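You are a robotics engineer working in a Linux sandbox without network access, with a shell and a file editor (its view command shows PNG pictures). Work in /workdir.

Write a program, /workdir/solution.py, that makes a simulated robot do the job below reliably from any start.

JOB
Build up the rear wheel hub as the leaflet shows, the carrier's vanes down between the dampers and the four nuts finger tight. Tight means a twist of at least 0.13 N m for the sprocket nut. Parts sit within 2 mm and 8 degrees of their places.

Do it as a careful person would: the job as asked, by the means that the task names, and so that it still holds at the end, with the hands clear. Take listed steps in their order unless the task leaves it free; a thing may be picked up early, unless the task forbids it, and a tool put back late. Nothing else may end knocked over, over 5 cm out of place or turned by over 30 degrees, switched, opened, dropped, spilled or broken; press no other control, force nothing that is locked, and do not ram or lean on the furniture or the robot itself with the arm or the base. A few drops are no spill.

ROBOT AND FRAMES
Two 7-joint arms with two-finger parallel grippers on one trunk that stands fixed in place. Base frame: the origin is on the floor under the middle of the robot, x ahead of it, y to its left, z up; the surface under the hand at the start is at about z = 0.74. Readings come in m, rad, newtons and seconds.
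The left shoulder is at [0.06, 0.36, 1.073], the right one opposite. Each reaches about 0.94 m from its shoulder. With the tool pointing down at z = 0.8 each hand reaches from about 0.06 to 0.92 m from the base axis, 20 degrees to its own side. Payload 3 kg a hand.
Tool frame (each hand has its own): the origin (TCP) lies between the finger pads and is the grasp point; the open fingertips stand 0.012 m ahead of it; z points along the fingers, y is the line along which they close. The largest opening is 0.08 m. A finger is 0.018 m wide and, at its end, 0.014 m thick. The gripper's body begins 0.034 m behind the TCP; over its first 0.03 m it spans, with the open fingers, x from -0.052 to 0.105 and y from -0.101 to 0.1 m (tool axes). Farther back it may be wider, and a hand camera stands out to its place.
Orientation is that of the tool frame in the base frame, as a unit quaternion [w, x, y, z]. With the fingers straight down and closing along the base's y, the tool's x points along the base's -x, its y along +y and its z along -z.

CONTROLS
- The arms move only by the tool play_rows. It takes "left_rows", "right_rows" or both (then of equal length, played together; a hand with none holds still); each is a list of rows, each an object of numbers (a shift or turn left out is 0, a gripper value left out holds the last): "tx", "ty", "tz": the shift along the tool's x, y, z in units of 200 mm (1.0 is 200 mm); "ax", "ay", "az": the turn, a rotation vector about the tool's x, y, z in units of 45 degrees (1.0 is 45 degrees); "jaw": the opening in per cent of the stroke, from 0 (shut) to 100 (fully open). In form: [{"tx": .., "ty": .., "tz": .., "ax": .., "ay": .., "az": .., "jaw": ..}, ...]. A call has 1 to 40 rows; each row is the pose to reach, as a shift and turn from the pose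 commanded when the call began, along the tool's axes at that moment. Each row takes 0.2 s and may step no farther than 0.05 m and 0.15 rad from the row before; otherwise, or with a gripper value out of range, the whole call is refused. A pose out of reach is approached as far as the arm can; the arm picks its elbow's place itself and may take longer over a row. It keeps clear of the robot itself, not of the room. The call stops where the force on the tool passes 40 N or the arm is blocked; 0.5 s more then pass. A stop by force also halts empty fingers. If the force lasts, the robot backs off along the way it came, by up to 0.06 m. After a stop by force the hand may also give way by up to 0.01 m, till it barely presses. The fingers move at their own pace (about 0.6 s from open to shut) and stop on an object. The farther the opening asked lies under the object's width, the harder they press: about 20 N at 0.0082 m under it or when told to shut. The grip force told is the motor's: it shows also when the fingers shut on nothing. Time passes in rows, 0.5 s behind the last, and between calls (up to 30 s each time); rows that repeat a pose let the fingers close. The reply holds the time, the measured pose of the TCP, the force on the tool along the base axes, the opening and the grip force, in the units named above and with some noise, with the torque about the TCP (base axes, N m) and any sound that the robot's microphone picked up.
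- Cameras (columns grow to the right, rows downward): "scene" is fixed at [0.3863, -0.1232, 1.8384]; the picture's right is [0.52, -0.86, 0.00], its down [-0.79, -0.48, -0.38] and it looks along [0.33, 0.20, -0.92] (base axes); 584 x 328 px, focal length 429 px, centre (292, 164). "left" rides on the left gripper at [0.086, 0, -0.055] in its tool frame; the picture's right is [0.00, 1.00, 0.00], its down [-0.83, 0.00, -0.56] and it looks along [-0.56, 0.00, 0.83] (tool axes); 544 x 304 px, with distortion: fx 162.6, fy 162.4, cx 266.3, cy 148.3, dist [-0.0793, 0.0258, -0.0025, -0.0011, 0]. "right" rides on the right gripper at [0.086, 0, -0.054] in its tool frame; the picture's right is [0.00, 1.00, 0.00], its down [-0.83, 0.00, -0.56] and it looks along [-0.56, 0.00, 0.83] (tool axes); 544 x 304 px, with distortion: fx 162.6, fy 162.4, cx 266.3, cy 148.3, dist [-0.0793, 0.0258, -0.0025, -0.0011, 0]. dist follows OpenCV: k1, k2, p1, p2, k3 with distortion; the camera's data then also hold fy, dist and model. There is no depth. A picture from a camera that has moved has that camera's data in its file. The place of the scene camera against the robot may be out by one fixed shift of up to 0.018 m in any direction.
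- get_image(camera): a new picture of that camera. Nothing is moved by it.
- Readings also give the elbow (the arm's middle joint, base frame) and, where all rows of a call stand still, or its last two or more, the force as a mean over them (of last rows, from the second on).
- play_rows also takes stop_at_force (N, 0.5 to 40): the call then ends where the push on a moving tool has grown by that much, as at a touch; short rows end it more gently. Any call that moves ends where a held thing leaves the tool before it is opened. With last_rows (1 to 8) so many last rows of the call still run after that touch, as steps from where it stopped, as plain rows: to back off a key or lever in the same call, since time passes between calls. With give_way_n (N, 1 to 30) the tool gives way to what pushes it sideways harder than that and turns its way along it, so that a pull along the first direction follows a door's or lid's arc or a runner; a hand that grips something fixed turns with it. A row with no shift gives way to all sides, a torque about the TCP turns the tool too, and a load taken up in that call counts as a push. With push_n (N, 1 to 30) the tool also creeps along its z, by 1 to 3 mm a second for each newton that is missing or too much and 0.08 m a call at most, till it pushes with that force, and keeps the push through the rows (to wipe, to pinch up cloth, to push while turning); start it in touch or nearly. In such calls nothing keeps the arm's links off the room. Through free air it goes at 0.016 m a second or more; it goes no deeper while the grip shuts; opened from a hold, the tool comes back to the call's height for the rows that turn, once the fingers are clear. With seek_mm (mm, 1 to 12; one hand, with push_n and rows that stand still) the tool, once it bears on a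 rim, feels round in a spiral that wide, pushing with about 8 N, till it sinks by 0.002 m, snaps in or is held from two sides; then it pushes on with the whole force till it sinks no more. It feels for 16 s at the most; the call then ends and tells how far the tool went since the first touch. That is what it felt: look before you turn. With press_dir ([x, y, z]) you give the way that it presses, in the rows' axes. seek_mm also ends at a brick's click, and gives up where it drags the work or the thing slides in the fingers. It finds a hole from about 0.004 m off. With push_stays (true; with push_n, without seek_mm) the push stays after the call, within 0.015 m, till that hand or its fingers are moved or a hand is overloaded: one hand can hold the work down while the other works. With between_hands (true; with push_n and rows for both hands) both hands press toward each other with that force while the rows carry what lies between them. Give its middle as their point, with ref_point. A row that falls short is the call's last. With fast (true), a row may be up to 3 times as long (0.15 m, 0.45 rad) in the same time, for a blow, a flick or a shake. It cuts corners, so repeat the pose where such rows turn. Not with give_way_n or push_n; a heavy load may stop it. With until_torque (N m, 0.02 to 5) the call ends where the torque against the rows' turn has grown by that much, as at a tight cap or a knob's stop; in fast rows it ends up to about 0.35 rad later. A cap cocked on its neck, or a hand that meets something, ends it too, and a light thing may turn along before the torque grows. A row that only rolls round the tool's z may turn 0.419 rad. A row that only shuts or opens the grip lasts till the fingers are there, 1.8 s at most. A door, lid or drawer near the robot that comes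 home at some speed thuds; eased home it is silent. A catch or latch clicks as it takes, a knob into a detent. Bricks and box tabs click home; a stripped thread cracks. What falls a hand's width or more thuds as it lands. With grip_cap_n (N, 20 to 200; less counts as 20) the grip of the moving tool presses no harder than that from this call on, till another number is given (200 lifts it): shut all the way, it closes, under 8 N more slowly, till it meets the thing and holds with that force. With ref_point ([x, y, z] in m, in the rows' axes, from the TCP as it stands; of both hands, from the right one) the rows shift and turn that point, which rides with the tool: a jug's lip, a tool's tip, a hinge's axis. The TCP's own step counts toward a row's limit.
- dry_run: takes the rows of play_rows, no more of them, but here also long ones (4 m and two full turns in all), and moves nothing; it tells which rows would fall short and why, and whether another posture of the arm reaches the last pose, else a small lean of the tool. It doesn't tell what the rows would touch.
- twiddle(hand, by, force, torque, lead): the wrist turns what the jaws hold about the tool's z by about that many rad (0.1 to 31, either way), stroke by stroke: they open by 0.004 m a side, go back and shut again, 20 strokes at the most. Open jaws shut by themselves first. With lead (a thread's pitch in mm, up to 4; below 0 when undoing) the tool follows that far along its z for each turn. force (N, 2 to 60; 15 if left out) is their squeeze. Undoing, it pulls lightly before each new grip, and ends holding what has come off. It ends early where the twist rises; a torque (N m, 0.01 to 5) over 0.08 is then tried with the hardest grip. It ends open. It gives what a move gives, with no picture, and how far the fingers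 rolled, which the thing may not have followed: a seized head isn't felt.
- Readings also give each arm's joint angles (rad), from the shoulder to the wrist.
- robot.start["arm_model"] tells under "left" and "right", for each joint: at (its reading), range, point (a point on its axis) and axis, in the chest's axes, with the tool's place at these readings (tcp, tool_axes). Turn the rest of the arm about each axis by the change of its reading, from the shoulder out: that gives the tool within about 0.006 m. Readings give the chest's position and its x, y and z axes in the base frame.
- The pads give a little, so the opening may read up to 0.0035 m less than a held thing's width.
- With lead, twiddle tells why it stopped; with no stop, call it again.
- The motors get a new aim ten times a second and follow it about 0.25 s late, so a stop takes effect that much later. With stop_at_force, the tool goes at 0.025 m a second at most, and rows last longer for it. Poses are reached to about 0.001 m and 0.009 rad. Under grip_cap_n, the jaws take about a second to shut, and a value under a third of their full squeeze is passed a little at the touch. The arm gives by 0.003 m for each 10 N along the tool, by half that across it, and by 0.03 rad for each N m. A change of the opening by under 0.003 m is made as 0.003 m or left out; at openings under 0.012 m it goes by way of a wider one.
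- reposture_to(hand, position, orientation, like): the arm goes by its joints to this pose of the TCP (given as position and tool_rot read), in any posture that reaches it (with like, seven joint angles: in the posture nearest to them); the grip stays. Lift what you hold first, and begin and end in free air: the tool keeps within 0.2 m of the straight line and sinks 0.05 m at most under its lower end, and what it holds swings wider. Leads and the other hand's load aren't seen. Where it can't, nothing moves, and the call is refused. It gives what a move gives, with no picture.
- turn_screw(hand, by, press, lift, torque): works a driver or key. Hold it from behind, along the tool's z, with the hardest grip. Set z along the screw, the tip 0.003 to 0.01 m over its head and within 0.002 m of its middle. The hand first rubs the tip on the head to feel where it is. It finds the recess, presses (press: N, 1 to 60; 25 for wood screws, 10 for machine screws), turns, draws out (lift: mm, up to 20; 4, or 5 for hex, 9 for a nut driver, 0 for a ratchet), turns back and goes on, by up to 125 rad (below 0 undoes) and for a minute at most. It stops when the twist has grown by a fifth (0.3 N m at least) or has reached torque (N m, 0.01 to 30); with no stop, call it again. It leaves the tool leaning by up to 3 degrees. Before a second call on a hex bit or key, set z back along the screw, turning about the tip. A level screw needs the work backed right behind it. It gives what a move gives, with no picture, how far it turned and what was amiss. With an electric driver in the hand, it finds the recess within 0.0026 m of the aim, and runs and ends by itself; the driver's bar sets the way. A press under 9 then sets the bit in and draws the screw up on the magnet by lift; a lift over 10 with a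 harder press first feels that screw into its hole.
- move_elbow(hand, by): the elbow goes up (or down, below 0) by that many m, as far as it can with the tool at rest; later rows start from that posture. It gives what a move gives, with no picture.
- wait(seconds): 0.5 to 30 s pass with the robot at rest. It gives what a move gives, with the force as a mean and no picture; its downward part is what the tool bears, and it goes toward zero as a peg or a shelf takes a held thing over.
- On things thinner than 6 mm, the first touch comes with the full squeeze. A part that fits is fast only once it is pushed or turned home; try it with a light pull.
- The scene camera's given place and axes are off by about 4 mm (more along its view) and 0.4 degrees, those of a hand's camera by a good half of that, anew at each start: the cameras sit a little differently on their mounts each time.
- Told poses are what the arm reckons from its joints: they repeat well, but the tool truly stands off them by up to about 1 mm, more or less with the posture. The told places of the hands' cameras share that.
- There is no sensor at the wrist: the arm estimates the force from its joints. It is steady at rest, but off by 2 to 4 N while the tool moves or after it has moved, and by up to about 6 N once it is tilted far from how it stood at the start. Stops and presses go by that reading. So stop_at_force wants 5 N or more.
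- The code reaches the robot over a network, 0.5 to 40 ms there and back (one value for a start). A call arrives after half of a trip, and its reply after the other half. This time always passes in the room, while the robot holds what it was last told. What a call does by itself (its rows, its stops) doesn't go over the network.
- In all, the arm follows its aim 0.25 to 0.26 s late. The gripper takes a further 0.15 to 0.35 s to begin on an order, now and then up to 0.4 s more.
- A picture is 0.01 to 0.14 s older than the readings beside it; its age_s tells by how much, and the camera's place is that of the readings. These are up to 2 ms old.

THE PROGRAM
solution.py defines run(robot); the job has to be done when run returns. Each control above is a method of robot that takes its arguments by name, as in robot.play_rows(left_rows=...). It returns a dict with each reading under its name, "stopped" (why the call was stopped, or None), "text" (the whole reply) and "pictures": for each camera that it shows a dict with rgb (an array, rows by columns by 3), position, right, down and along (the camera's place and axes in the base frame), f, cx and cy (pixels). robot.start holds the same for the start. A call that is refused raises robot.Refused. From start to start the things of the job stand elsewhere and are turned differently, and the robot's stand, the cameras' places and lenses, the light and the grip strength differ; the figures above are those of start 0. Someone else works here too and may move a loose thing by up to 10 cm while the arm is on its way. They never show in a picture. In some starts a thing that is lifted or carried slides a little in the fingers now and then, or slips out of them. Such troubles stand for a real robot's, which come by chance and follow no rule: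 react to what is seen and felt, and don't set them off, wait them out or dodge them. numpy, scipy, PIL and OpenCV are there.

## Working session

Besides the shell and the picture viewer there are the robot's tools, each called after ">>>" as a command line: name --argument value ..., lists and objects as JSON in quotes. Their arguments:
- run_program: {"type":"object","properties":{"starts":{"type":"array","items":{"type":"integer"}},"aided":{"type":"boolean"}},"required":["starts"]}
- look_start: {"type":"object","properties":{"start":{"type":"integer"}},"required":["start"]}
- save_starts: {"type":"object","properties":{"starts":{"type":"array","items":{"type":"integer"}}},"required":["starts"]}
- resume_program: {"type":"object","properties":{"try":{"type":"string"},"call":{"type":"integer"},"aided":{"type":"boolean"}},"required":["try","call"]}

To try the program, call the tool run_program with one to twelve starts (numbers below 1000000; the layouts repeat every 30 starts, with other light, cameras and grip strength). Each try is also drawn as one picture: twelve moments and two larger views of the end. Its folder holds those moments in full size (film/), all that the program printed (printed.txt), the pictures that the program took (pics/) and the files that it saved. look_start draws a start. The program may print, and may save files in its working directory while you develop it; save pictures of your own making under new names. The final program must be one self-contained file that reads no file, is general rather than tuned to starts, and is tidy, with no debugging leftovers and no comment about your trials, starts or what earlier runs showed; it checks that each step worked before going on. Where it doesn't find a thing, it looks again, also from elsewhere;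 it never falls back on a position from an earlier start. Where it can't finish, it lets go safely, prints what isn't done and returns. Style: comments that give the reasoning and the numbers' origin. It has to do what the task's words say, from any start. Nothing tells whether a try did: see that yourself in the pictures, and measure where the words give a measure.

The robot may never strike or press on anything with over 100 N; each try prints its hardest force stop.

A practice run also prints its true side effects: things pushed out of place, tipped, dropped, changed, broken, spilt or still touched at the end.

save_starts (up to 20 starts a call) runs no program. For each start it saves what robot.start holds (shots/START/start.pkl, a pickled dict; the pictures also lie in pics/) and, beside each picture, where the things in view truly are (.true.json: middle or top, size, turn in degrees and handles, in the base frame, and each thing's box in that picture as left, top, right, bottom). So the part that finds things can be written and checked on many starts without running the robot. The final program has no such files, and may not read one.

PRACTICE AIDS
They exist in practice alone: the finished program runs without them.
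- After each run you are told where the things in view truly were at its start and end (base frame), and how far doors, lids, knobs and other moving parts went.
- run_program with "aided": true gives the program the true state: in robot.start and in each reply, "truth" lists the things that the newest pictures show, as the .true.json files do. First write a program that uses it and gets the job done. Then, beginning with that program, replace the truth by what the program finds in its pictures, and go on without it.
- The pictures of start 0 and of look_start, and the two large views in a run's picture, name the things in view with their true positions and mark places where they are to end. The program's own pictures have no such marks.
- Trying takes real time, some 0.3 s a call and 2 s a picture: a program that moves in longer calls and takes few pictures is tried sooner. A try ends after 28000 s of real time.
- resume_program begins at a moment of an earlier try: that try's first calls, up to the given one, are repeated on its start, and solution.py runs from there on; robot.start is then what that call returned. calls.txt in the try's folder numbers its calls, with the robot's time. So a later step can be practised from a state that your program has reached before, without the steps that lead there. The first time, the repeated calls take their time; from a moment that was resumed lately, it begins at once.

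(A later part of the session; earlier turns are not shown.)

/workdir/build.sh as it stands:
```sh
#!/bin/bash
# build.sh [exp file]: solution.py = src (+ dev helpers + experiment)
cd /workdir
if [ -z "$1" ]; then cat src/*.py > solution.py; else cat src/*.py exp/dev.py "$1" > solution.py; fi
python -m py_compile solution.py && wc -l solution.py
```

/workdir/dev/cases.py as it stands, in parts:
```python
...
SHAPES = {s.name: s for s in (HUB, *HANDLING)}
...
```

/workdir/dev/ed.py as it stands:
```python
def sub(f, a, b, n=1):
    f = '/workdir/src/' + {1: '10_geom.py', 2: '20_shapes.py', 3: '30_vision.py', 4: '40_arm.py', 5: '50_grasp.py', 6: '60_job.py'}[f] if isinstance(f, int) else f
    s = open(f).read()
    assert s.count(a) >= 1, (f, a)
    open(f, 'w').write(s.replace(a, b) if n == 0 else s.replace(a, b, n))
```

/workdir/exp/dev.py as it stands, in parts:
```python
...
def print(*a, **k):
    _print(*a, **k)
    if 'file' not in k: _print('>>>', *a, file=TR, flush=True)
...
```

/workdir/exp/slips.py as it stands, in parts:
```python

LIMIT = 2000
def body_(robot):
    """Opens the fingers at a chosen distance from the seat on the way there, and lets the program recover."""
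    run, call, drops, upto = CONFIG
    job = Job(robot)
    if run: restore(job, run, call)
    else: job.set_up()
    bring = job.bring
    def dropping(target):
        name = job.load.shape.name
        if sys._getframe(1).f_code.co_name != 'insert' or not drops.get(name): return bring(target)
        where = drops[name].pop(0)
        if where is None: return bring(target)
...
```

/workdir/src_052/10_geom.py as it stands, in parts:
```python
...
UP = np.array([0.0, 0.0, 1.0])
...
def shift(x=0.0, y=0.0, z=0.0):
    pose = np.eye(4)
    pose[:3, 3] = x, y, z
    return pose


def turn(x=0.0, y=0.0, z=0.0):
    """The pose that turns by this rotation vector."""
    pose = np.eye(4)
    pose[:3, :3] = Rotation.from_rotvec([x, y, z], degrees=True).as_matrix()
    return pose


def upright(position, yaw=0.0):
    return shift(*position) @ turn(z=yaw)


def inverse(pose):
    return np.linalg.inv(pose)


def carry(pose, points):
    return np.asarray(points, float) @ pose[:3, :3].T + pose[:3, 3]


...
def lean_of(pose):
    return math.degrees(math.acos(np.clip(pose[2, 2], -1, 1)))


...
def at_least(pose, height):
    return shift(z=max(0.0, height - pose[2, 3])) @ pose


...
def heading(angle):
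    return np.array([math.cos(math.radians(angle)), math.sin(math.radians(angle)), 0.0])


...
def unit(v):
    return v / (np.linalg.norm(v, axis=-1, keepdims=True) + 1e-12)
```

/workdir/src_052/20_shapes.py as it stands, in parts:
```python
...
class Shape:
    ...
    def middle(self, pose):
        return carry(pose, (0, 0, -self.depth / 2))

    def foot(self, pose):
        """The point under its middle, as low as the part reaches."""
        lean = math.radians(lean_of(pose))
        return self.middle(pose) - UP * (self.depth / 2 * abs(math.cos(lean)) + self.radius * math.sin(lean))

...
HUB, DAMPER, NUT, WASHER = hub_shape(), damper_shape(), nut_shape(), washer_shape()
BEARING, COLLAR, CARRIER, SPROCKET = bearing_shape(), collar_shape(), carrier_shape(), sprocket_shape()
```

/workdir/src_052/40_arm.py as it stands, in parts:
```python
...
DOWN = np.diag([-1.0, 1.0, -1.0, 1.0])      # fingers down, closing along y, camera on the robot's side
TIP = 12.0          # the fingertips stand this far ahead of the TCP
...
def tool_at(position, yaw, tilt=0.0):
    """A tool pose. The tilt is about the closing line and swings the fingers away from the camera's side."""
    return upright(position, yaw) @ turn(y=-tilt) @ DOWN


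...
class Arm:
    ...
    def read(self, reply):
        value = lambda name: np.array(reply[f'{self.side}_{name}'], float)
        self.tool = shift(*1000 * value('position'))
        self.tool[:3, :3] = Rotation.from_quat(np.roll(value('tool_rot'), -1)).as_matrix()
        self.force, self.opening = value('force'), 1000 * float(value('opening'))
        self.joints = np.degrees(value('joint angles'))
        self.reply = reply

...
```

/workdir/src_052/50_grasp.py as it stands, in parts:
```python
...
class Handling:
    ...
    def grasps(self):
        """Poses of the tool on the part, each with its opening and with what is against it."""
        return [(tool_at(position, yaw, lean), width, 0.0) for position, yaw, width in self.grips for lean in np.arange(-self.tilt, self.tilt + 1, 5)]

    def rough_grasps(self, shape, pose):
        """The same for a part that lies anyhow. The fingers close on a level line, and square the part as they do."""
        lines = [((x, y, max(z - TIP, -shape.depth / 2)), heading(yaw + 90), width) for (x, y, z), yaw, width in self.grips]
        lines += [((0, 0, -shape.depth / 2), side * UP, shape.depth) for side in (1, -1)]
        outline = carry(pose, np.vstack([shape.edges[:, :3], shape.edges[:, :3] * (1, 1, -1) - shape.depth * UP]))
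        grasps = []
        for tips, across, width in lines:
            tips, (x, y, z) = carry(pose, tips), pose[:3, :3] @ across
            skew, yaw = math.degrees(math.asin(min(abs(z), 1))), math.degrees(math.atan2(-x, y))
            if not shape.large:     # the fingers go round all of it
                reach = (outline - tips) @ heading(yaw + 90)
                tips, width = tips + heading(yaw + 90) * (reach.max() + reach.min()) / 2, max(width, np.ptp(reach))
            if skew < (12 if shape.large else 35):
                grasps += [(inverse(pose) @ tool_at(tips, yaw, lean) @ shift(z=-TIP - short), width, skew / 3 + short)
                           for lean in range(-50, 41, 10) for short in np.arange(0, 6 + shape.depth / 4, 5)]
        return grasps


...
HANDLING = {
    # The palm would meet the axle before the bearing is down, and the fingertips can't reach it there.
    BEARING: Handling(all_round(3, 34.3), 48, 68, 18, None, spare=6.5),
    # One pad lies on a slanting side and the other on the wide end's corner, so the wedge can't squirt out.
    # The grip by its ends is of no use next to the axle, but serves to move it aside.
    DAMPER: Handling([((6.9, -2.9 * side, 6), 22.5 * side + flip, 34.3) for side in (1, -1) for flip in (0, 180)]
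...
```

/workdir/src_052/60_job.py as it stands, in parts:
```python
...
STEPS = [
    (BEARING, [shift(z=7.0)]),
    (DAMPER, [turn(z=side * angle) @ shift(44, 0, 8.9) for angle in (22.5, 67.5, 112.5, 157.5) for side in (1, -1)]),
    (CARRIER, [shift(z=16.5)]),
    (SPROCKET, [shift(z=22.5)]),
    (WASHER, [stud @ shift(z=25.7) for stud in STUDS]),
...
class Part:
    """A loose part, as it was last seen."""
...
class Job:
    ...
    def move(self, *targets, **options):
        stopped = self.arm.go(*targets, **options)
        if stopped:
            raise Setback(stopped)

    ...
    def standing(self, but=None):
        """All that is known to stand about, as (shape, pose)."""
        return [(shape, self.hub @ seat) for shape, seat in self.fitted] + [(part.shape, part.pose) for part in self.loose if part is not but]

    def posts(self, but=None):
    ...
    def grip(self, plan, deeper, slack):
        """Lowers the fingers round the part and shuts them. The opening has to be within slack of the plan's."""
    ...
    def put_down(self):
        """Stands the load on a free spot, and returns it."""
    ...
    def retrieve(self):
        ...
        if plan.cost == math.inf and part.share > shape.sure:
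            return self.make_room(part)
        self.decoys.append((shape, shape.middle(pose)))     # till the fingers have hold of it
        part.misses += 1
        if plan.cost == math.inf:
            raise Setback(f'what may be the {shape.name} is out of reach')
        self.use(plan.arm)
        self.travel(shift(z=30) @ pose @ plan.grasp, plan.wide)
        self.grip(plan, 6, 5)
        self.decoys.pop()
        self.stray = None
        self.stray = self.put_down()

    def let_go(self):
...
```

View /workdir/tmp/a.png

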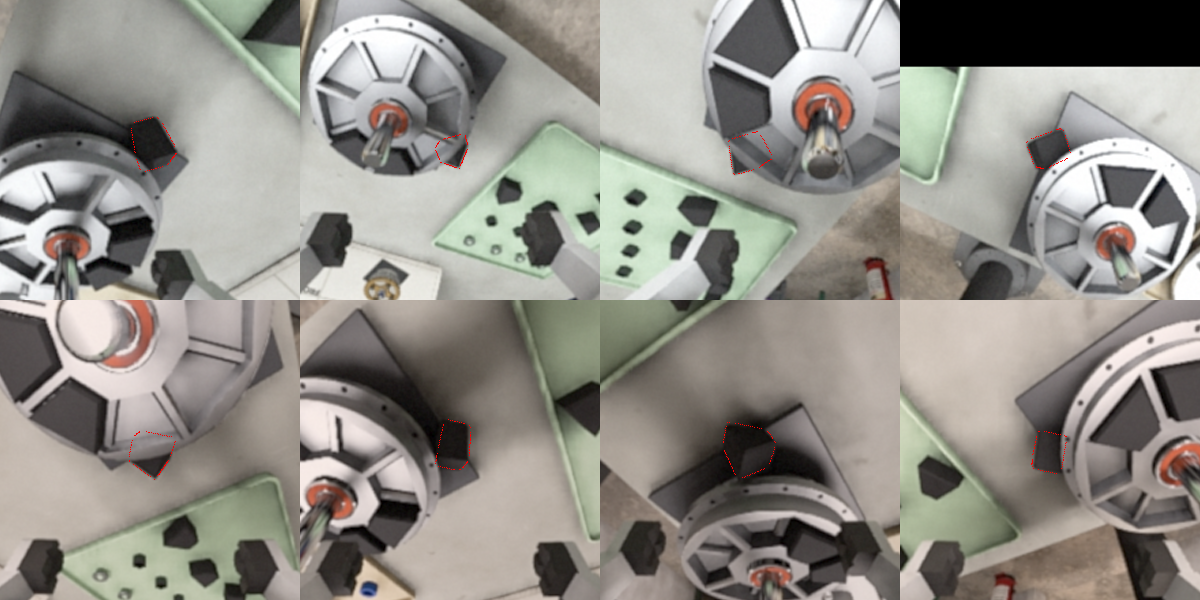

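```bash
cd /workdir; grep -c 'left the tool\|has slipped' runs/0{37,49,51,52}_start*/printed.txt | grep -v ':0'; ls -d runs/0{37,49,51,52}_start* | wc -l
cat > dev/foot.py <<'E'
# feasibility of rough grasps for parts lying round the hub's foot
from cases import *
import multiprocessing as mp
class A(Arm):
    def __init__(s, side): s.side, s.sign = side, 1 if side == 'left' else -1; s.shoulder = np.array([60., 360. * s.sign, 1073.]); s.table = 740.
def job(shape):
    j = Job.__new__(Job); j.arms = [A('left'), A('right')]; j.arm = j.arms[0]; j.hub = upright((641, -60, 807), 4); j.loose = []; j.load = None
    j.fitted = [(HUB, np.eye(4))]
    for k, seats in STEPS:
        if k is shape: break
        j.fitted += [(k, s) for s in seats]
    return j
def one(a):
    name, r, seed = a; shape = SHAPES[name]; rng = np.random.default_rng(seed); j = job(shape)
    ang = (90 if name in ('damper', 'washer', 'nut') else -90) + rng.uniform(-60, 60)
    side = name != 'washer' and rng.random() < 0.5
    att = turn(z=rng.uniform(0, 360)) @ (turn(y=90) @ turn(z=rng.choice([0, 180, 112.5 - 0, -112.5]) if name == 'damper' else 30) if side else np.eye(4))
    pose = att @ shift(z=shape.depth / 2)
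    low = carry(pose, np.vstack([shape.edges[:, :3], shape.edges[:, :3] * (1, 1, -1) - shape.depth * UP]))[:, 2].min()
    p = r * heading(ang); base = 750 if abs(p[:2]).max() < 82 else 740
    pose = shift(*(j.hub[:3, 3] + p)[:2], base - low) @ pose
    part = j.stray = Part(shape, pose)
    plan = j.plan(part, HANDLING[shape].rough_grasps(shape, pose), lambda arm, held: (0, None))
    return plan.cost, (lean_of(pose @ plan.grasp @ DOWN) if plan.cost < math.inf else np.nan)
if __name__ == '__main__':
    with mp.Pool() as P:
        for name in ('damper', 'bearing', 'washer', 'nut', 'collar'):
            out = []
            for r in (55, 65, 75, 85, 95, 110):
                R = np.array(P.map(one, [(name, r, s) for s in range(12)]))
                ok = R[:, 0] < math.inf
                out.append('%d: %2d (%s)' % (r, ok.sum(), '%2.0f' % np.median(R[ok, 1]) if ok.any() else '--'))
            print(name.ljust(8), ' | '.join(out), flush=True)
E
cd dev; nproc; time python foot.py
```

```text
runs/037_start61/printed.txt:1
runs/037_start62/printed.txt:2
runs/037_start69/printed.txt:1
runs/037_start73/printed.txt:1
runs/049_start75/printed.txt:2
runs/049_start77/printed.txt:1
runs/049_start78/printed.txt:1
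runs/052_start97/printed.txt:2
38
2
damper   55:  0 (--) | 65:  0 (--) | 75:  3 (50) | 85:  9 (30) | 95: 12 (10) | 110: 12 ( 5)
bearing  55:  0 (--) | 65:  0 (--) | 75:  3 (50) | 85:  9 (10) | 95: 12 (10) | 110: 12 (10)
washer   55:  0 (--) | 65:  0 (--) | 75:  0 (--) | 85:  4 (50) | 95:  6 (40) | 110: 12 (40)
nut      55:  0 (--) | 65:  0 (--) | 75:  0 (--) | 85:  0 (--) | 95:  7 (50) | 110: 10 (40)
collar   55:  0 (--) | 65:  0 (--) | 75:  0 (--) | 85:  2 (50) | 95:  8 (30) | 110: 12 (40)
real	0m52.796s
user	1m38.987s
sys	0m0.165s
```

```bash
cd /workdir/dev; cat > e_.py <<'E'
from ed import sub
sub(5, """                grasps += [(inverse(pose) @ tool_at(tips, yaw, lean) @ shift(z=-TIP - short), width, skew / 3 + short)
                           for lean in range(-50, 41, 10) for short in np.arange(0, 6 + shape.depth / 4, 5)]
""", """                # Fingers that lean can stop farther short of its middle and still get hold of a tall part.
                grasps += [(inverse(pose) @ tool_at(tips, yaw, lean) @ shift(z=-TIP - short), width, skew / 3 + short)
                           for lean in (-55, *range(-50, 41, 10)) for short in np.arange(0, 6 + shape.depth * (0.25 + abs(lean) / 140), 5)]
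""")
E
python e_.py; time python foot.py
```

```text
damper   55:  0 (--) | 65:  3 (55) | 75:  8 (53) | 85: 10 (25) | 95: 12 (10) | 110: 12 ( 5)
bearing  55:  0 (--) | 65:  0 (--) | 75:  8 (45) | 85: 10 (10) | 95: 12 (10) | 110: 12 (10)
washer   55:  0 (--) | 65:  0 (--) | 75:  0 (--) | 85:  5 (50) | 95:  6 (40) | 110: 12 (40)
nut      55:  0 (--) | 65:  0 (--) | 75:  0 (--) | 85:  5 (50) | 95:  9 (30) | 110: 11 (40)
collar   55:  0 (--) | 65:  0 (--) | 75:  0 (--) | 85:  7 (50) | 95: 10 (40) | 110: 12 (40)
real	1m10.944s
user	2m11.241s
sys	0m0.205s
```

```bash
cd /workdir/dev; cat > e_.py <<'E'
from ed import sub
sub(5, """            if skew < (12 if shape.large else 35):
                # Fingers that lean can stop farther short of its middle and still get hold of a tall part.
                grasps += [(inverse(pose) @ tool_at(tips, yaw, lean) @ shift(z=-TIP - short), width, skew / 3 + short)
                           for lean in (-55, *range(-50, 41, 10)) for short in np.arange(0, 6 + shape.depth * (0.25 + abs(lean) / 140), 5)]
""", """            if skew > (12 if shape.large else 35):
                continue
            for lean in (-55, *range(-50, 41, 10)):
                # Leaning fingers meet the ground with a corner, but they get hold of a tall part from farther away.
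                lowest = shape.foot(pose)[2] + heading(abs(lean)) @ (TIP, 9, 0)
                for short in np.arange(0, 6 + shape.depth * (0.25 + abs(lean) / 140), 5):
                    tool = at_least(tool_at(tips, yaw, lean) @ shift(z=-TIP - short), lowest)
                    grasps.append((inverse(pose) @ tool, width, skew / 3 + short))
""")
sub(5, """        return [(tool_at(position, yaw, lean), width, 0.0) for position, yaw, width in self.grips for lean in np.arange(-self.tilt, self.tilt + 1, 5)]
""", """        return [(tool_at(position, yaw, lean), width, 0.0) for position, yaw, width in self.grips
                for lean in np.arange(-self.tilt, self.tilt + 1, 5)]
""")
sub(6, """        return [(shape, self.hub @ seat) for shape, seat in self.fitted] + [(part.shape, part.pose) for part in self.loose if part is not but]
""", """        return ([(shape, self.hub @ seat) for shape, seat in self.fitted]
                + [(part.shape, part.pose) for part in self.loose if part is not but])
""")
sub(6, """        self.grip(plan, 6, 5)
        self.decoys.pop()
        self.stray = None
        self.stray = self.put_down()
""", """        self.grip(plan, 6, np.clip(shape.radius / 2, 5, 11))    # a wedge is narrower or wider as it is caught
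        self.decoys.pop()
        self.stray = None
        x, y, z = shape.middle(pose) - self.hub[:3, 3]
        overhang = SPROCKET.radius + shape.radius - math.hypot(x, y)
        if z < -23 and overhang > 0:        # it has to come out from under the flange before it can be lifted
            self.move(shift(*overhang * unit(np.array([x, y])), 2) @ self.arm.aim, pace=5, stop_at_force=10)
        self.stray = self.put_down()
""")
E
python e_.py; time python foot.py
```

```text
damper   55:  0 (--) | 65:  3 (55) | 75:  8 (53) | 85: 10 (25) | 95: 12 (10) | 110: 12 ( 5)
bearing  55:  0 (--) | 65:  0 (--) | 75:  8 (45) | 85: 10 (10) | 95: 12 (10) | 110: 12 (10)
washer   55:  0 (--) | 65:  0 (--) | 75:  0 (--) | 85:  5 (50) | 95:  6 (40) | 110: 12 (40)
nut      55:  0 (--) | 65:  0 (--) | 75:  0 (--) | 85:  5 (50) | 95:  9 (30) | 110: 11 (40)
collar   55:  0 (--) | 65:  0 (--) | 75:  0 (--) | 85:  7 (50) | 95: 10 (40) | 110: 12 (40)
real	1m14.778s
user	2m21.604s
sys	0m0.188s
```

```bash
cd /workdir; python - <<'E'
s=open('exp/slips.py').read()
s=s.replace("LIMIT = 2000","LIMIT = 1750")
s=s.replace("    run, call, drops, upto = CONFIG\n","""    run = call = None
    k = int(abs(robot.start['right_position'][0]) * 1e4 + abs(robot.start['left_position'][1]) * 1e4) % 2
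    drops, upto = [(dict(bearing=[-80], damper=[-72, None, -80, None, -86, None, -76, None, -66]), 'damper'), (dict(washer=[-90, None, -96, None, -87], nut=[-90]), 'nut')][k]
""")
open('exp/foot.py','w').write(s)
E
./build.sh exp/foot.py
```

```text
1836 solution.py
```

>>> run_program --starts '[200,201,202,203,204,205,206,207,208,209,210,211]'

```text
start 200: the program ran to its end; ended at 980 s after 454 calls; force stops 0; side effects: none; picture: runs/053_start200/film.png
truly, at the start (base frame, m): rear wheel hub middle [0.839, -0.103, 0.803], turned -94.0 degrees; wheel bearing middle [0.632, -0.533, 0.751], turned -93.0 degrees; rubber damper middle [0.627, 0.247, 0.756], turned 0.0 degrees; rubber damper middle [0.627, 0.179, 0.756], turned -6.0 degrees; rubber damper middle [0.627, 0.111, 0.756], turned 7.0 degrees; rubber damper middle [0.627, 0.043, 0.756], turned -2.0 degrees; rubber damper middle [0.695, 0.247, 0.756], turned 0.0 degrees; rubber damper middle [0.695, 0.179, 0.756], turned -6.0 degrees; rubber damper middle [0.695, 0.111, 0.756], turned 7.0 degrees; rubber damper middle [0.695, 0.043, 0.756], turned -2.0 degrees; sprocket carrier middle [0.656, -0.336, 0.767], turned -90.0 degrees; gold sprocket middle [0.786, -0.467, 0.767], turned -90.0 degrees; steel washer middle [0.825, 0.235, 0.753], turned -90.0 degrees; steel washer middle [0.825, 0.175, 0.753], turned -90.0 degrees; steel washer middle [0.825, 0.115, 0.753], turned -90.0 degrees; steel washer middle [0.825, 0.055, 0.753], turned -90.0 degrees
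truly, at the end (base frame, m): rear wheel hub middle [0.642, -0.108, 0.803], turned -94.0 degrees; rubber damper middle [0.627, -0.066, 0.804], turned 109.0 degrees; rubber damper middle [0.661, -0.067, 0.804], turned 64.0 degrees; rubber damper middle [0.681, -0.127, 0.804], turned -27.0 degrees; rubber damper middle [0.684, -0.093, 0.804], turned 19.0 degrees; sprocket carrier middle [0.642, -0.108, 0.823], turned -94.0 degrees; gold sprocket middle [0.643, -0.108, 0.827], turned -4.0 degrees; steel washer middle [0.721, -0.053, 0.753], turned -164.0 degrees; steel washer middle [0.697, -0.111, 0.831], turned -104.0 degrees; steel washer middle [0.661, -0.016, 0.741], turned -5.0 degrees; steel washer middle [0.825, 0.055, 0.753], turned -90.0 degrees; blue axle collar middle [0.82, -0.31, 0.751], turned -90.0 degrees; sprocket nut middle [0.766, 0.223, 0.749], turned -122.0 degrees; sprocket nut middle [0.763, 0.175, 0.749], turned -90.0 degrees; sprocket nut middle [0.763, 0.115, 0.749], turned -90.0 degrees; sprocket nut middle [0.763, 0.055, 0.749], turned -90.0 degrees
Trying again to fit a washer: the washer is not where it was
Trying again to fit a washer: the washer is not where it was
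Trying again to fit a washer: DROP 90 at [717. -56. 860.]
Trying again to fit a washer: DROP 96 at [683. -21. 861.]
bals().get('body_', _run)(robot)
    ~~~~~~~~~~~~~~~~~~~~~~~~~~~~^^^^^^^
  File "solution.py", line 1834, in body_
    job.persist(f'fit a {shape.name}', lambda: job.fit_next(shape) or (shape.name == upto and not drops[upto]), 80)
    ~~~~~~~~~~~^^^^^^^^^^^^^^^^^^^^^^^^^^^^^^^^^^^^^^^^^^^^^^^^^^^^^^^^^^^^^^^^^^^^^^^^^^^^^^^^^^^^^^^^^^^^^^^^^^^^
  File "solution.py", line 1658, in persist
    self.retrieve()
    ~~~~~~~~~~~~~^^
  File "solution.py", line 1603, in retrieve
    pose = self.track_down(part)
  File "solution.py", line 1559, in track_down
    fits.append(self.locate(shape, place, merit))
                ~~~~~~~~~~~^^^^^^^^^^^^^^^^^^^^^
  File "solution.py", line 1828, in limited
    if time.time() - T0 > LIMIT: raise Stuck('time limit of the experiment')
                                 ^^^^^^^^^^^^^^^^^^^^^^^^^^^^^^^^^^^^^^^^^^^
<run_path>.Stuck: time limit of the experiment

real 1885 s, sim 0 s, 454 calls, 109 looks

start 201: the program ran to its end; ended at 946 s after 453 calls; force stops 0; side effects: none; picture: runs/053_start201/film.png
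truly, at the start (base frame, m): rear wheel hub middle [0.838, -0.005, 0.803], turned -85.0 degrees; wheel bearing middle [0.644, -0.343, 0.751], turned -116.0 degrees; rubber damper middle [0.619, 0.351, 0.756], turned 51.0 degrees; rubber damper middle [0.63, 0.29, 0.756], turned -6.0 degrees; rubber damper middle [0.627, 0.211, 0.756], turned 7.0 degrees; rubber damper middle [0.627, 0.143, 0.756], turned -2.0 degrees; rubber damper middle [0.683, 0.344, 0.756], turned -19.0 degrees; rubber damper middle [0.695, 0.279, 0.756], turned -6.0 degrees; rubber damper middle [0.695, 0.211, 0.756], turned 7.0 degrees; rubber damper middle [0.695, 0.143, 0.756], turned -2.0 degrees; sprocket carrier middle [0.656, -0.236, 0.767], turned -90.0 degrees; gold sprocket middle [0.786, -0.367, 0.767], turned -90.0 degrees; blue axle collar middle [0.82, -0.21, 0.751], turned -90.0 degrees; sprocket nut middle [0.763, 0.335, 0.749], turned -90.0 degrees; sprocket nut middle [0.763, 0.275, 0.749], turned -90.0 degrees; sprocket nut middle [0.763, 0.215, 0.749], turned -90.0 degrees
truly, at the end (base frame, m): rear wheel hub middle [0.643, -0.008, 0.803], turned -86.0 degrees; rubber damper middle [0.628, -0.05, 0.804], turned -108.0 degrees; rubber damper middle [0.603, -0.029, 0.804], turned -153.0 degrees; rubber damper middle [0.663, -0.048, 0.804], turned -62.0 degrees; sprocket carrier middle [0.643, -0.008, 0.823], turned -86.0 degrees; gold sprocket middle [0.643, -0.007, 0.827], turned -86.0 degrees; steel washer middle [0.699, 0.036, 0.753], turned 52.0 degrees; steel washer middle [0.696, -0.004, 0.831], turned -115.0 degrees; steel washer middle [0.678, 0.062, 0.753], turned -94.0 degrees; steel washer middle [0.639, 0.046, 0.831], turned -92.0 degrees; blue axle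 collar middle [0.82, -0.21, 0.751], turned -90.0 degrees; sprocket nut middle [0.763, 0.335, 0.749], turned -90.0 degrees; sprocket nut middle [0.763, 0.275, 0.749], turned -90.0 degrees; sprocket nut middle [0.763, 0.215, 0.749], turned -90.0 degrees; sprocket nut middle [0.763, 0.155, 0.749], turned -90.0 degrees; green damper tray middle [0.725, 0.245, 0.747], turned -90.0 degrees
Trying again to fit a washer: DROP 90 at [716.  44. 857.]
Trying again to fit a washer: DROP 96 at [678.  82. 858.]
Trying again to fit a washer: the washer lies awkwardly
Trying again to fit a washer: the grip on the washer is 0.0 wide
bals().get('body_', _run)(robot)
    ~~~~~~~~~~~~~~~~~~~~~~~~~~~~^^^^^^^
  File "solution.py", line 1834, in body_
    job.persist(f'fit a {shape.name}', lambda: job.fit_next(shape) or (shape.name == upto and not drops[upto]), 80)
    ~~~~~~~~~~~^^^^^^^^^^^^^^^^^^^^^^^^^^^^^^^^^^^^^^^^^^^^^^^^^^^^^^^^^^^^^^^^^^^^^^^^^^^^^^^^^^^^^^^^^^^^^^^^^^^^
  File "solution.py", line 1658, in persist
    self.retrieve()
    ~~~~~~~~~~~~~^^
  File "solution.py", line 1603, in retrieve
    pose = self.track_down(part)
  File "solution.py", line 1559, in track_down
    fits.append(self.locate(shape, place, merit))
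                ~~~~~~~~~~~^^^^^^^^^^^^^^^^^^^^^
  File "solution.py", line 1828, in limited
    if time.time() - T0 > LIMIT: raise Stuck('time limit of the experiment')
                                 ^^^^^^^^^^^^^^^^^^^^^^^^^^^^^^^^^^^^^^^^^^^
<run_path>.Stuck: time limit of the experiment

real 1765 s, sim 0 s, 453 calls, 104 looks

start 202: the program ran to its end; ended at 865 s after 434 calls; force stops 0; side effects: none; picture: runs/053_start202/film.png
truly, at the start (base frame, m): rear wheel hub middle [0.827, -0.126, 0.803], turned -86.0 degrees; wheel bearing middle [0.616, -0.465, 0.751], turned 43.0 degrees; rubber damper middle [0.652, 0.251, 0.756], turned -2.0 degrees; rubber damper middle [0.651, 0.183, 0.756], turned -8.0 degrees; rubber damper middle [0.649, 0.115, 0.756], turned 5.0 degrees; rubber damper middle [0.647, 0.047, 0.756], turned -4.0 degrees; rubber damper middle [0.737, 0.241, 0.756], turned -138.0 degrees; rubber damper middle [0.74, 0.174, 0.756], turned -156.0 degrees; rubber damper middle [0.717, 0.113, 0.756], turned 5.0 degrees; rubber damper middle [0.715, 0.045, 0.756], turned -4.0 degrees; sprocket carrier middle [0.656, -0.336, 0.767], turned -90.0 degrees; gold sprocket middle [0.786, -0.467, 0.767], turned -90.0 degrees; steel washer middle [0.85, 0.234, 0.753], turned -92.0 degrees; steel washer middle [0.848, 0.174, 0.753], turned -92.0 degrees; steel washer middle [0.847, 0.114, 0.753], turned -92.0 degrees; steel washer middle [0.845, 0.054, 0.753], turned -92.0 degrees
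truly, at the end (base frame, m): rear wheel hub middle [0.642, -0.111, 0.803], turned -87.0 degrees; sprocket carrier middle [0.642, -0.111, 0.823], turned -87.0 degrees; gold sprocket middle [0.643, -0.111, 0.827], turned 3.0 degrees; steel washer middle [0.715, -0.058, 0.753], turned 177.0 degrees; steel washer middle [0.697, -0.108, 0.831], turned -119.0 degrees; steel washer middle [0.638, -0.012, 0.741], turned 15.0 degrees; steel washer middle [0.64, -0.058, 0.831], turned 17.0 degrees; blue axle collar middle [0.82, -0.31, 0.751], turned -90.0 degrees; sprocket nut middle [0.788, 0.235, 0.749], turned -92.0 degrees; sprocket nut middle [0.805, 0.187, 0.749], turned 90.0 degrees; sprocket nut middle [0.802, 0.123, 0.749], turned 72.0 degrees; sprocket nut middle [0.783, 0.055, 0.749], turned -92.0 degrees; green damper tray middle [0.748, 0.146, 0.747], turned -92.0 degrees; rear hub leaflet middle [1.062, -0.148, 0.873], turned -90.0 degrees; beige sprocket tray middle [0.73, -0.41, 0.755], turned -90.0 degrees
Trying again to fit a washer: DROP 90 at [718. -62. 858.]
Trying again to fit a washer: DROP 96 at [682. -23. 862.]
Trying again to fit a washer: the washer is not where it was
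Trying again to fit a washer: the washer lies awkwardly
Traceback (most recent call last):
  File "solution.py", line 1791, in run
    globals().get('body_', _run)(robot)
    ~~~~~~~~~~~~~~~~~~~~~~~~~~~~^^^^^^^
  File "solution.py", line 1834, in body_
    job.persist(f'fit a {shape.name}', lambda: job.fit_next(shape) or (shape.name == upto and not drops[upto]), 80)
    ~~~~~~~~~~~^^^^^^^^^^^^^^^^^^^^^^^^^^^^^^^^^^^^^^^^^^^^^^^^^^^^^^^^^^^^^^^^^^^^^^^^^^^^^^^^^^^^^^^^^^^^^^^^^^^^
  File "solution.py", line 1658, in persist
    self.retrieve()
    ~~~~~~~~~~~~~^^
  File "solution.py", line 1622, in retrieve
    return self.make_room(part)
           ~~~~~~~~~~~~~~^^^^^^
  File "solution.py", line 1579, in make_room
    raise Stuck(f'the {part.shape.name} lies where the hand cannot take it')
<run_path>.Stuck: the washer lies where the hand cannot take it

real 1530 s, sim 0 s, 434 calls, 98 looks

start 203: the program ran to its end; ended at 1152 s after 504 calls; force stops 0; side effects: none; picture: runs/053_start203/film.png
truly, at the start (base frame, m): rear wheel hub middle [0.83, -0.099, 0.803], turned -92.0 degrees; wheel bearing middle [0.657, -0.421, 0.751], turned 144.0 degrees; rubber damper middle [0.627, 0.297, 0.756], turned 0.0 degrees; rubber damper middle [0.627, 0.229, 0.756], turned -6.0 degrees; rubber damper middle [0.627, 0.161, 0.756], turned 7.0 degrees; rubber damper middle [0.627, 0.093, 0.756], turned -2.0 degrees; rubber damper middle [0.695, 0.297, 0.756], turned 0.0 degrees; rubber damper middle [0.695, 0.229, 0.756], turned -6.0 degrees; rubber damper middle [0.693, 0.173, 0.756], turned 13.0 degrees; rubber damper middle [0.71, 0.092, 0.756], turned 115.0 degrees; sprocket carrier middle [0.656, -0.286, 0.767], turned -90.0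 degrees; gold sprocket middle [0.786, -0.417, 0.767], turned -90.0 degrees; steel washer middle [0.825, 0.285, 0.753], turned -90.0 degrees; steel washer middle [0.825, 0.225, 0.753], turned -90.0 degrees; steel washer middle [0.825, 0.165, 0.753], turned -90.0 degrees; steel washer middle [0.825, 0.105, 0.753], turned -90.0 degrees
truly, at the end (base frame, m): rear wheel hub middle [0.646, -0.102, 0.803], turned -92.0 degrees; wheel bearing middle [0.646, -0.102, 0.807], turned 134.0 degrees; rubber damper middle [0.63, -0.061, 0.804], turned 111.0 degrees; rubber damper middle [0.664, -0.062, 0.804], turned 66.0 degrees; rubber damper middle [0.687, -0.12, 0.804], turned -24.0 degrees; rubber damper middle [0.688, -0.086, 0.804], turned 21.0 degrees; rubber damper middle [0.663, -0.143, 0.804], turned -69.0 degrees; rubber damper middle [0.695, 0.229, 0.756], turned -6.0 degrees; rubber damper middle [0.693, 0.173, 0.756], turned 13.0 degrees; rubber damper middle [0.813, 0.0, 0.752], turned 63.0 degrees; sprocket carrier middle [0.656, -0.292, 0.767], turned -90.0 degrees; gold sprocket middle [0.787, -0.422, 0.767], turned -89.0 degrees; steel washer middle [0.825, 0.285, 0.753], turned -90.0 degrees; steel washer middle [0.825, 0.225, 0.753], turned -90.0 degrees; steel washer middle [0.825, 0.165, 0.753], turned -90.0 degrees; steel washer middle [0.825, 0.105, 0.753], turned -90.0 degrees
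Trying again to fit a bearing: DROP 80 at [ 649. -181.  861.]
Trying again to fit a damper: DROP 72 at [670. -34. 831.]
Trying again to fit a damper: DROP 80 at [687. -34. 839.]
Trying again to fit a damper: DROP 86 at [659. -17. 835.]
Trying again to fit a damper: DROP 76 at [673. -32. 839.]
Trying again to fit a damper: DROP 66 at [670. -41. 839.]
real 1709 s, sim 1152 s, 504 calls, 122 looks

start 204: the program ran to its end; ended at 854 s after 339 calls; force stops 0; side effects: none; picture: runs/053_start204/film.png
truly, at the start (base frame, m): rear wheel hub middle [0.829, -0.131, 0.803], turned -97.0 degrees; wheel bearing middle [0.64, -0.439, 0.751], turned 66.0 degrees; rubber damper middle [0.627, 0.247, 0.756], turned 0.0 degrees; rubber damper middle [0.627, 0.179, 0.756], turned -6.0 degrees; rubber damper middle [0.627, 0.111, 0.756], turned 7.0 degrees; rubber damper middle [0.627, 0.043, 0.756], turned -2.0 degrees; rubber damper middle [0.695, 0.247, 0.756], turned 0.0 degrees; rubber damper middle [0.695, 0.179, 0.756], turned -6.0 degrees; rubber damper middle [0.695, 0.111, 0.756], turned 7.0 degrees; rubber damper middle [0.695, 0.043, 0.756], turned -2.0 degrees; sprocket carrier middle [0.656, -0.336, 0.767], turned -90.0 degrees; gold sprocket middle [0.786, -0.467, 0.767], turned -90.0 degrees; steel washer middle [0.825, 0.235, 0.753], turned -90.0 degrees; steel washer middle [0.825, 0.175, 0.753], turned -90.0 degrees; steel washer middle [0.825, 0.115, 0.753], turned -90.0 degrees; steel washer middle [0.825, 0.055, 0.753], turned -90.0 degrees
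truly, at the end (base frame, m): rear wheel hub middle [0.641, -0.11, 0.803], turned -97.0 degrees; wheel bearing middle [0.641, -0.11, 0.807], turned -146.0 degrees; rubber damper middle [0.69, 0.044, 0.756], turned -140.0 degrees; rubber damper middle [0.628, 0.182, 0.756], turned -6.0 degrees; rubber damper middle [0.68, -0.131, 0.804], turned -30.0 degrees; rubber damper middle [0.683, -0.098, 0.804], turned 15.0 degrees; rubber damper middle [0.696, 0.25, 0.756], turned 0.0 degrees; rubber damper middle [0.696, 0.182, 0.756], turned -6.0 degrees; rubber damper middle [0.696, 0.114, 0.756], turned 7.0 degrees; rubber damper middle [0.734, -0.027, 0.752], turned -108.0 degrees; sprocket carrier middle [0.656, -0.336, 0.767], turned -90.0 degrees; gold sprocket middle [0.786, -0.467, 0.767], turned -90.0 degrees; steel washer middle [0.826, 0.237, 0.753], turned -90.0 degrees; steel washer middle [0.826, 0.177, 0.753], turned -90.0 degrees; steel washer middle [0.826, 0.117, 0.753], turned -90.0 degrees; steel washer middle [0.825, 0.057, 0.753], turned -90.0 degrees
Trying again to fit a bearing: DROP 80 at [ 641. -190.  850.]
Trying again to fit a damper: DROP 72 at [686. -54. 833.]
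Trying again to fit a damper: DROP 80 at [669. -35. 839.]
Trying again to fit a damper: stopped in row 4 (right hand): the force on the tool changed by as much as was asked; the commanded pose now lies on the row's line, as far along as the tool got
Trying again to fit a damper: the damper is not where it was
Trying again to fit a damper: DROP 86 at [658. -26. 834.]
bals().get('body_', _run)(robot)
    ~~~~~~~~~~~~~~~~~~~~~~~~~~~~^^^^^^^
  File "solution.py", line 1834, in body_
    job.persist(f'fit a {shape.name}', lambda: job.fit_next(shape) or (shape.name == upto and not drops[upto]), 80)
    ~~~~~~~~~~~^^^^^^^^^^^^^^^^^^^^^^^^^^^^^^^^^^^^^^^^^^^^^^^^^^^^^^^^^^^^^^^^^^^^^^^^^^^^^^^^^^^^^^^^^^^^^^^^^^^^
  File "solution.py", line 1658, in persist
    self.retrieve()
    ~~~~~~~~~~~~~^^
  File "solution.py", line 1603, in retrieve
    pose = self.track_down(part)
  File "solution.py", line 1559, in track_down
    fits.append(self.locate(shape, place, merit))
                ~~~~~~~~~~~^^^^^^^^^^^^^^^^^^^^^
  File "solution.py", line 1828, in limited
    if time.time() - T0 > LIMIT: raise Stuck('time limit of the experiment')
                                 ^^^^^^^^^^^^^^^^^^^^^^^^^^^^^^^^^^^^^^^^^^^
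<run_path>.Stuck: time limit of the experiment

real 1953 s, sim 854 s, 339 calls, 86 looks

start 205: the program ran to its end; ended at 1024 s after 511 calls; force stops 0; side effects: none; picture: runs/053_start205/film.png
truly, at the start (base frame, m): rear wheel hub middle [0.832, -0.041, 0.803], turned -95.0 degrees; wheel bearing middle [0.624, -0.414, 0.751], turned 134.0 degrees; rubber damper middle [0.619, 0.345, 0.756], turned 67.0 degrees; rubber damper middle [0.627, 0.279, 0.756], turned -6.0 degrees; rubber damper middle [0.627, 0.211, 0.756], turned 7.0 degrees; rubber damper middle [0.627, 0.143, 0.756], turned -2.0 degrees; rubber damper middle [0.695, 0.347, 0.756], turned 0.0 degrees; rubber damper middle [0.695, 0.279, 0.756], turned -6.0 degrees; rubber damper middle [0.695, 0.211, 0.756], turned 7.0 degrees; rubber damper middle [0.695, 0.143, 0.756], turned -2.0 degrees; sprocket carrier middle [0.656, -0.236, 0.767], turned -90.0 degrees; gold sprocket middle [0.786, -0.367, 0.767], turned -90.0 degrees; steel washer middle [0.825, 0.335, 0.753], turned -90.0 degrees; steel washer middle [0.825, 0.275, 0.753], turned -90.0 degrees; steel washer middle [0.825, 0.215, 0.753], turned -90.0 degrees; steel washer middle [0.825, 0.155, 0.753], turned -90.0 degrees
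truly, at the end (base frame, m): rear wheel hub middle [0.646, -0.045, 0.803], turned -95.0 degrees; rubber damper middle [0.66, -0.087, 0.804], turned -73.0 degrees; rubber damper middle [0.604, -0.059, 0.804], turned -163.0 degrees; rubber damper middle [0.626, -0.085, 0.804], turned -118.0 degrees; sprocket carrier middle [0.646, -0.046, 0.823], turned -95.0 degrees; gold sprocket middle [0.647, -0.046, 0.827], turned -5.0 degrees; steel washer middle [0.755, 0.0, 0.741], turned 75.0 degrees; steel washer middle [0.701, -0.05, 0.831], turned -125.0 degrees; steel washer middle [0.681, 0.045, 0.741], turned -108.0 degrees; steel washer middle [0.651, 0.008, 0.831], turned -95.0 degrees; blue axle collar middle [0.82, -0.21, 0.751], turned -90.0 degrees; sprocket nut middle [0.763, 0.335, 0.749], turned -90.0 degrees; sprocket nut middle [0.763, 0.275, 0.749], turned -90.0 degrees; sprocket nut middle [0.763, 0.215, 0.749], turned -90.0 degrees; sprocket nut middle [0.763, 0.155, 0.749], turned -90.0 degrees; green damper tray middle [0.725, 0.245, 0.747], turned -90.0 degrees
Trying again to fit a washer: DROP 90 at [719.   7. 859.]
Trying again to fit a washer: DROP 96 at [682.  44. 859.]
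Trying again to fit a washer: the washer lies awkwardly
Trying again to fit a washer: the fingers met something by the washer
Trying again to fit a washer: the fingers met something by the washer
bals().get('body_', _run)(robot)
    ~~~~~~~~~~~~~~~~~~~~~~~~~~~~^^^^^^^
  File "solution.py", line 1834, in body_
    job.persist(f'fit a {shape.name}', lambda: job.fit_next(shape) or (shape.name == upto and not drops[upto]), 80)
    ~~~~~~~~~~~^^^^^^^^^^^^^^^^^^^^^^^^^^^^^^^^^^^^^^^^^^^^^^^^^^^^^^^^^^^^^^^^^^^^^^^^^^^^^^^^^^^^^^^^^^^^^^^^^^^^
  File "solution.py", line 1658, in persist
    self.retrieve()
    ~~~~~~~~~~~~~^^
  File "solution.py", line 1603, in retrieve
    pose = self.track_down(part)
  File "solution.py", line 1559, in track_down
    fits.append(self.locate(shape, place, merit))
                ~~~~~~~~~~~^^^^^^^^^^^^^^^^^^^^^
  File "solution.py", line 1828, in limited
    if time.time() - T0 > LIMIT: raise Stuck('time limit of the experiment')
                                 ^^^^^^^^^^^^^^^^^^^^^^^^^^^^^^^^^^^^^^^^^^^
<run_path>.Stuck: time limit of the experiment

real 1833 s, sim 1024 s, 511 calls, 111 looks

start 206: the program ran to its end; ended at 1152 s after 493 calls; force stops 0; side effects: none; picture: runs/053_start206/film.png
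truly, at the start (base frame, m): rear wheel hub middle [0.836, -0.103, 0.803], turned -98.0 degrees; wheel bearing middle [0.638, -0.391, 0.751], turned 141.0 degrees; rubber damper middle [0.627, 0.297, 0.756], turned 0.0 degrees; rubber damper middle [0.644, 0.225, 0.756], turned -137.0 degrees; rubber damper middle [0.627, 0.161, 0.756], turned 7.0 degrees; rubber damper middle [0.627, 0.093, 0.756], turned -2.0 degrees; rubber damper middle [0.695, 0.297, 0.756], turned 0.0 degrees; rubber damper middle [0.712, 0.223, 0.756], turned -1.0 degrees; rubber damper middle [0.695, 0.161, 0.756], turned 7.0 degrees; rubber damper middle [0.703, 0.089, 0.756], turned -164.0 degrees; sprocket carrier middle [0.656, -0.286, 0.767], turned -90.0 degrees; gold sprocket middle [0.786, -0.417, 0.767], turned -90.0 degrees; steel washer middle [0.825, 0.285, 0.753], turned -90.0 degrees; steel washer middle [0.825, 0.225, 0.753], turned -90.0 degrees; steel washer middle [0.825, 0.165, 0.753], turned -90.0 degrees; steel washer middle [0.825, 0.105, 0.753], turned -90.0 degrees
truly, at the end (base frame, m): rear wheel hub middle [0.641, -0.108, 0.803], turned -98.0 degrees; wheel bearing middle [0.641, -0.108, 0.807], turned -118.0 degrees; rubber damper middle [0.564, 0.034, 0.753], turned 27.0 degrees; rubber damper middle [0.663, -0.07, 0.804], turned 60.0 degrees; rubber damper middle [0.652, -0.151, 0.804], turned -75.0 degrees; rubber damper middle [0.684, -0.096, 0.804], turned 15.0 degrees; rubber damper middle [0.695, 0.297, 0.756], turned 0.0 degrees; rubber damper middle [0.712, 0.223, 0.756], turned -1.0 degrees; rubber damper middle [0.695, 0.161, 0.756], turned 7.0 degrees; rubber damper middle [0.679, -0.131, 0.804], turned -30.0 degrees; sprocket carrier middle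 [0.655, -0.291, 0.767], turned -89.0 degrees; gold sprocket middle [0.786, -0.42, 0.767], turned -89.0 degrees; steel washer middle [0.825, 0.285, 0.753], turned -90.0 degrees; steel washer middle [0.825, 0.225, 0.753], turned -90.0 degrees; steel washer middle [0.825, 0.165, 0.753], turned -90.0 degrees; steel washer middle [0.825, 0.105, 0.753], turned -90.0 degrees
Trying again to fit a bearing: the bearing is not where it was
Trying again to fit a bearing: DROP 80 at [ 641. -188.  856.]
Trying again to fit a damper: DROP 72 at [666. -40. 829.]
Trying again to fit a damper: DROP 80 at [689. -43. 838.]
Trying again to fit a damper: DROP 86 at [658. -25. 831.]
Trying again to fit a damper: DROP 76 at [678. -41. 838.]
Trying again to fit a damper: DROP 66 at [629. -44. 837.]
bals().get('body_', _run)(robot)
    ~~~~~~~~~~~~~~~~~~~~~~~~~~~~^^^^^^^
  File "solution.py", line 1834, in body_
    job.persist(f'fit a {shape.name}', lambda: job.fit_next(shape) or (shape.name == upto and not drops[upto]), 80)
    ~~~~~~~~~~~^^^^^^^^^^^^^^^^^^^^^^^^^^^^^^^^^^^^^^^^^^^^^^^^^^^^^^^^^^^^^^^^^^^^^^^^^^^^^^^^^^^^^^^^^^^^^^^^^^^^
  File "solution.py", line 1658, in persist
    self.retrieve()
    ~~~~~~~~~~~~~^^
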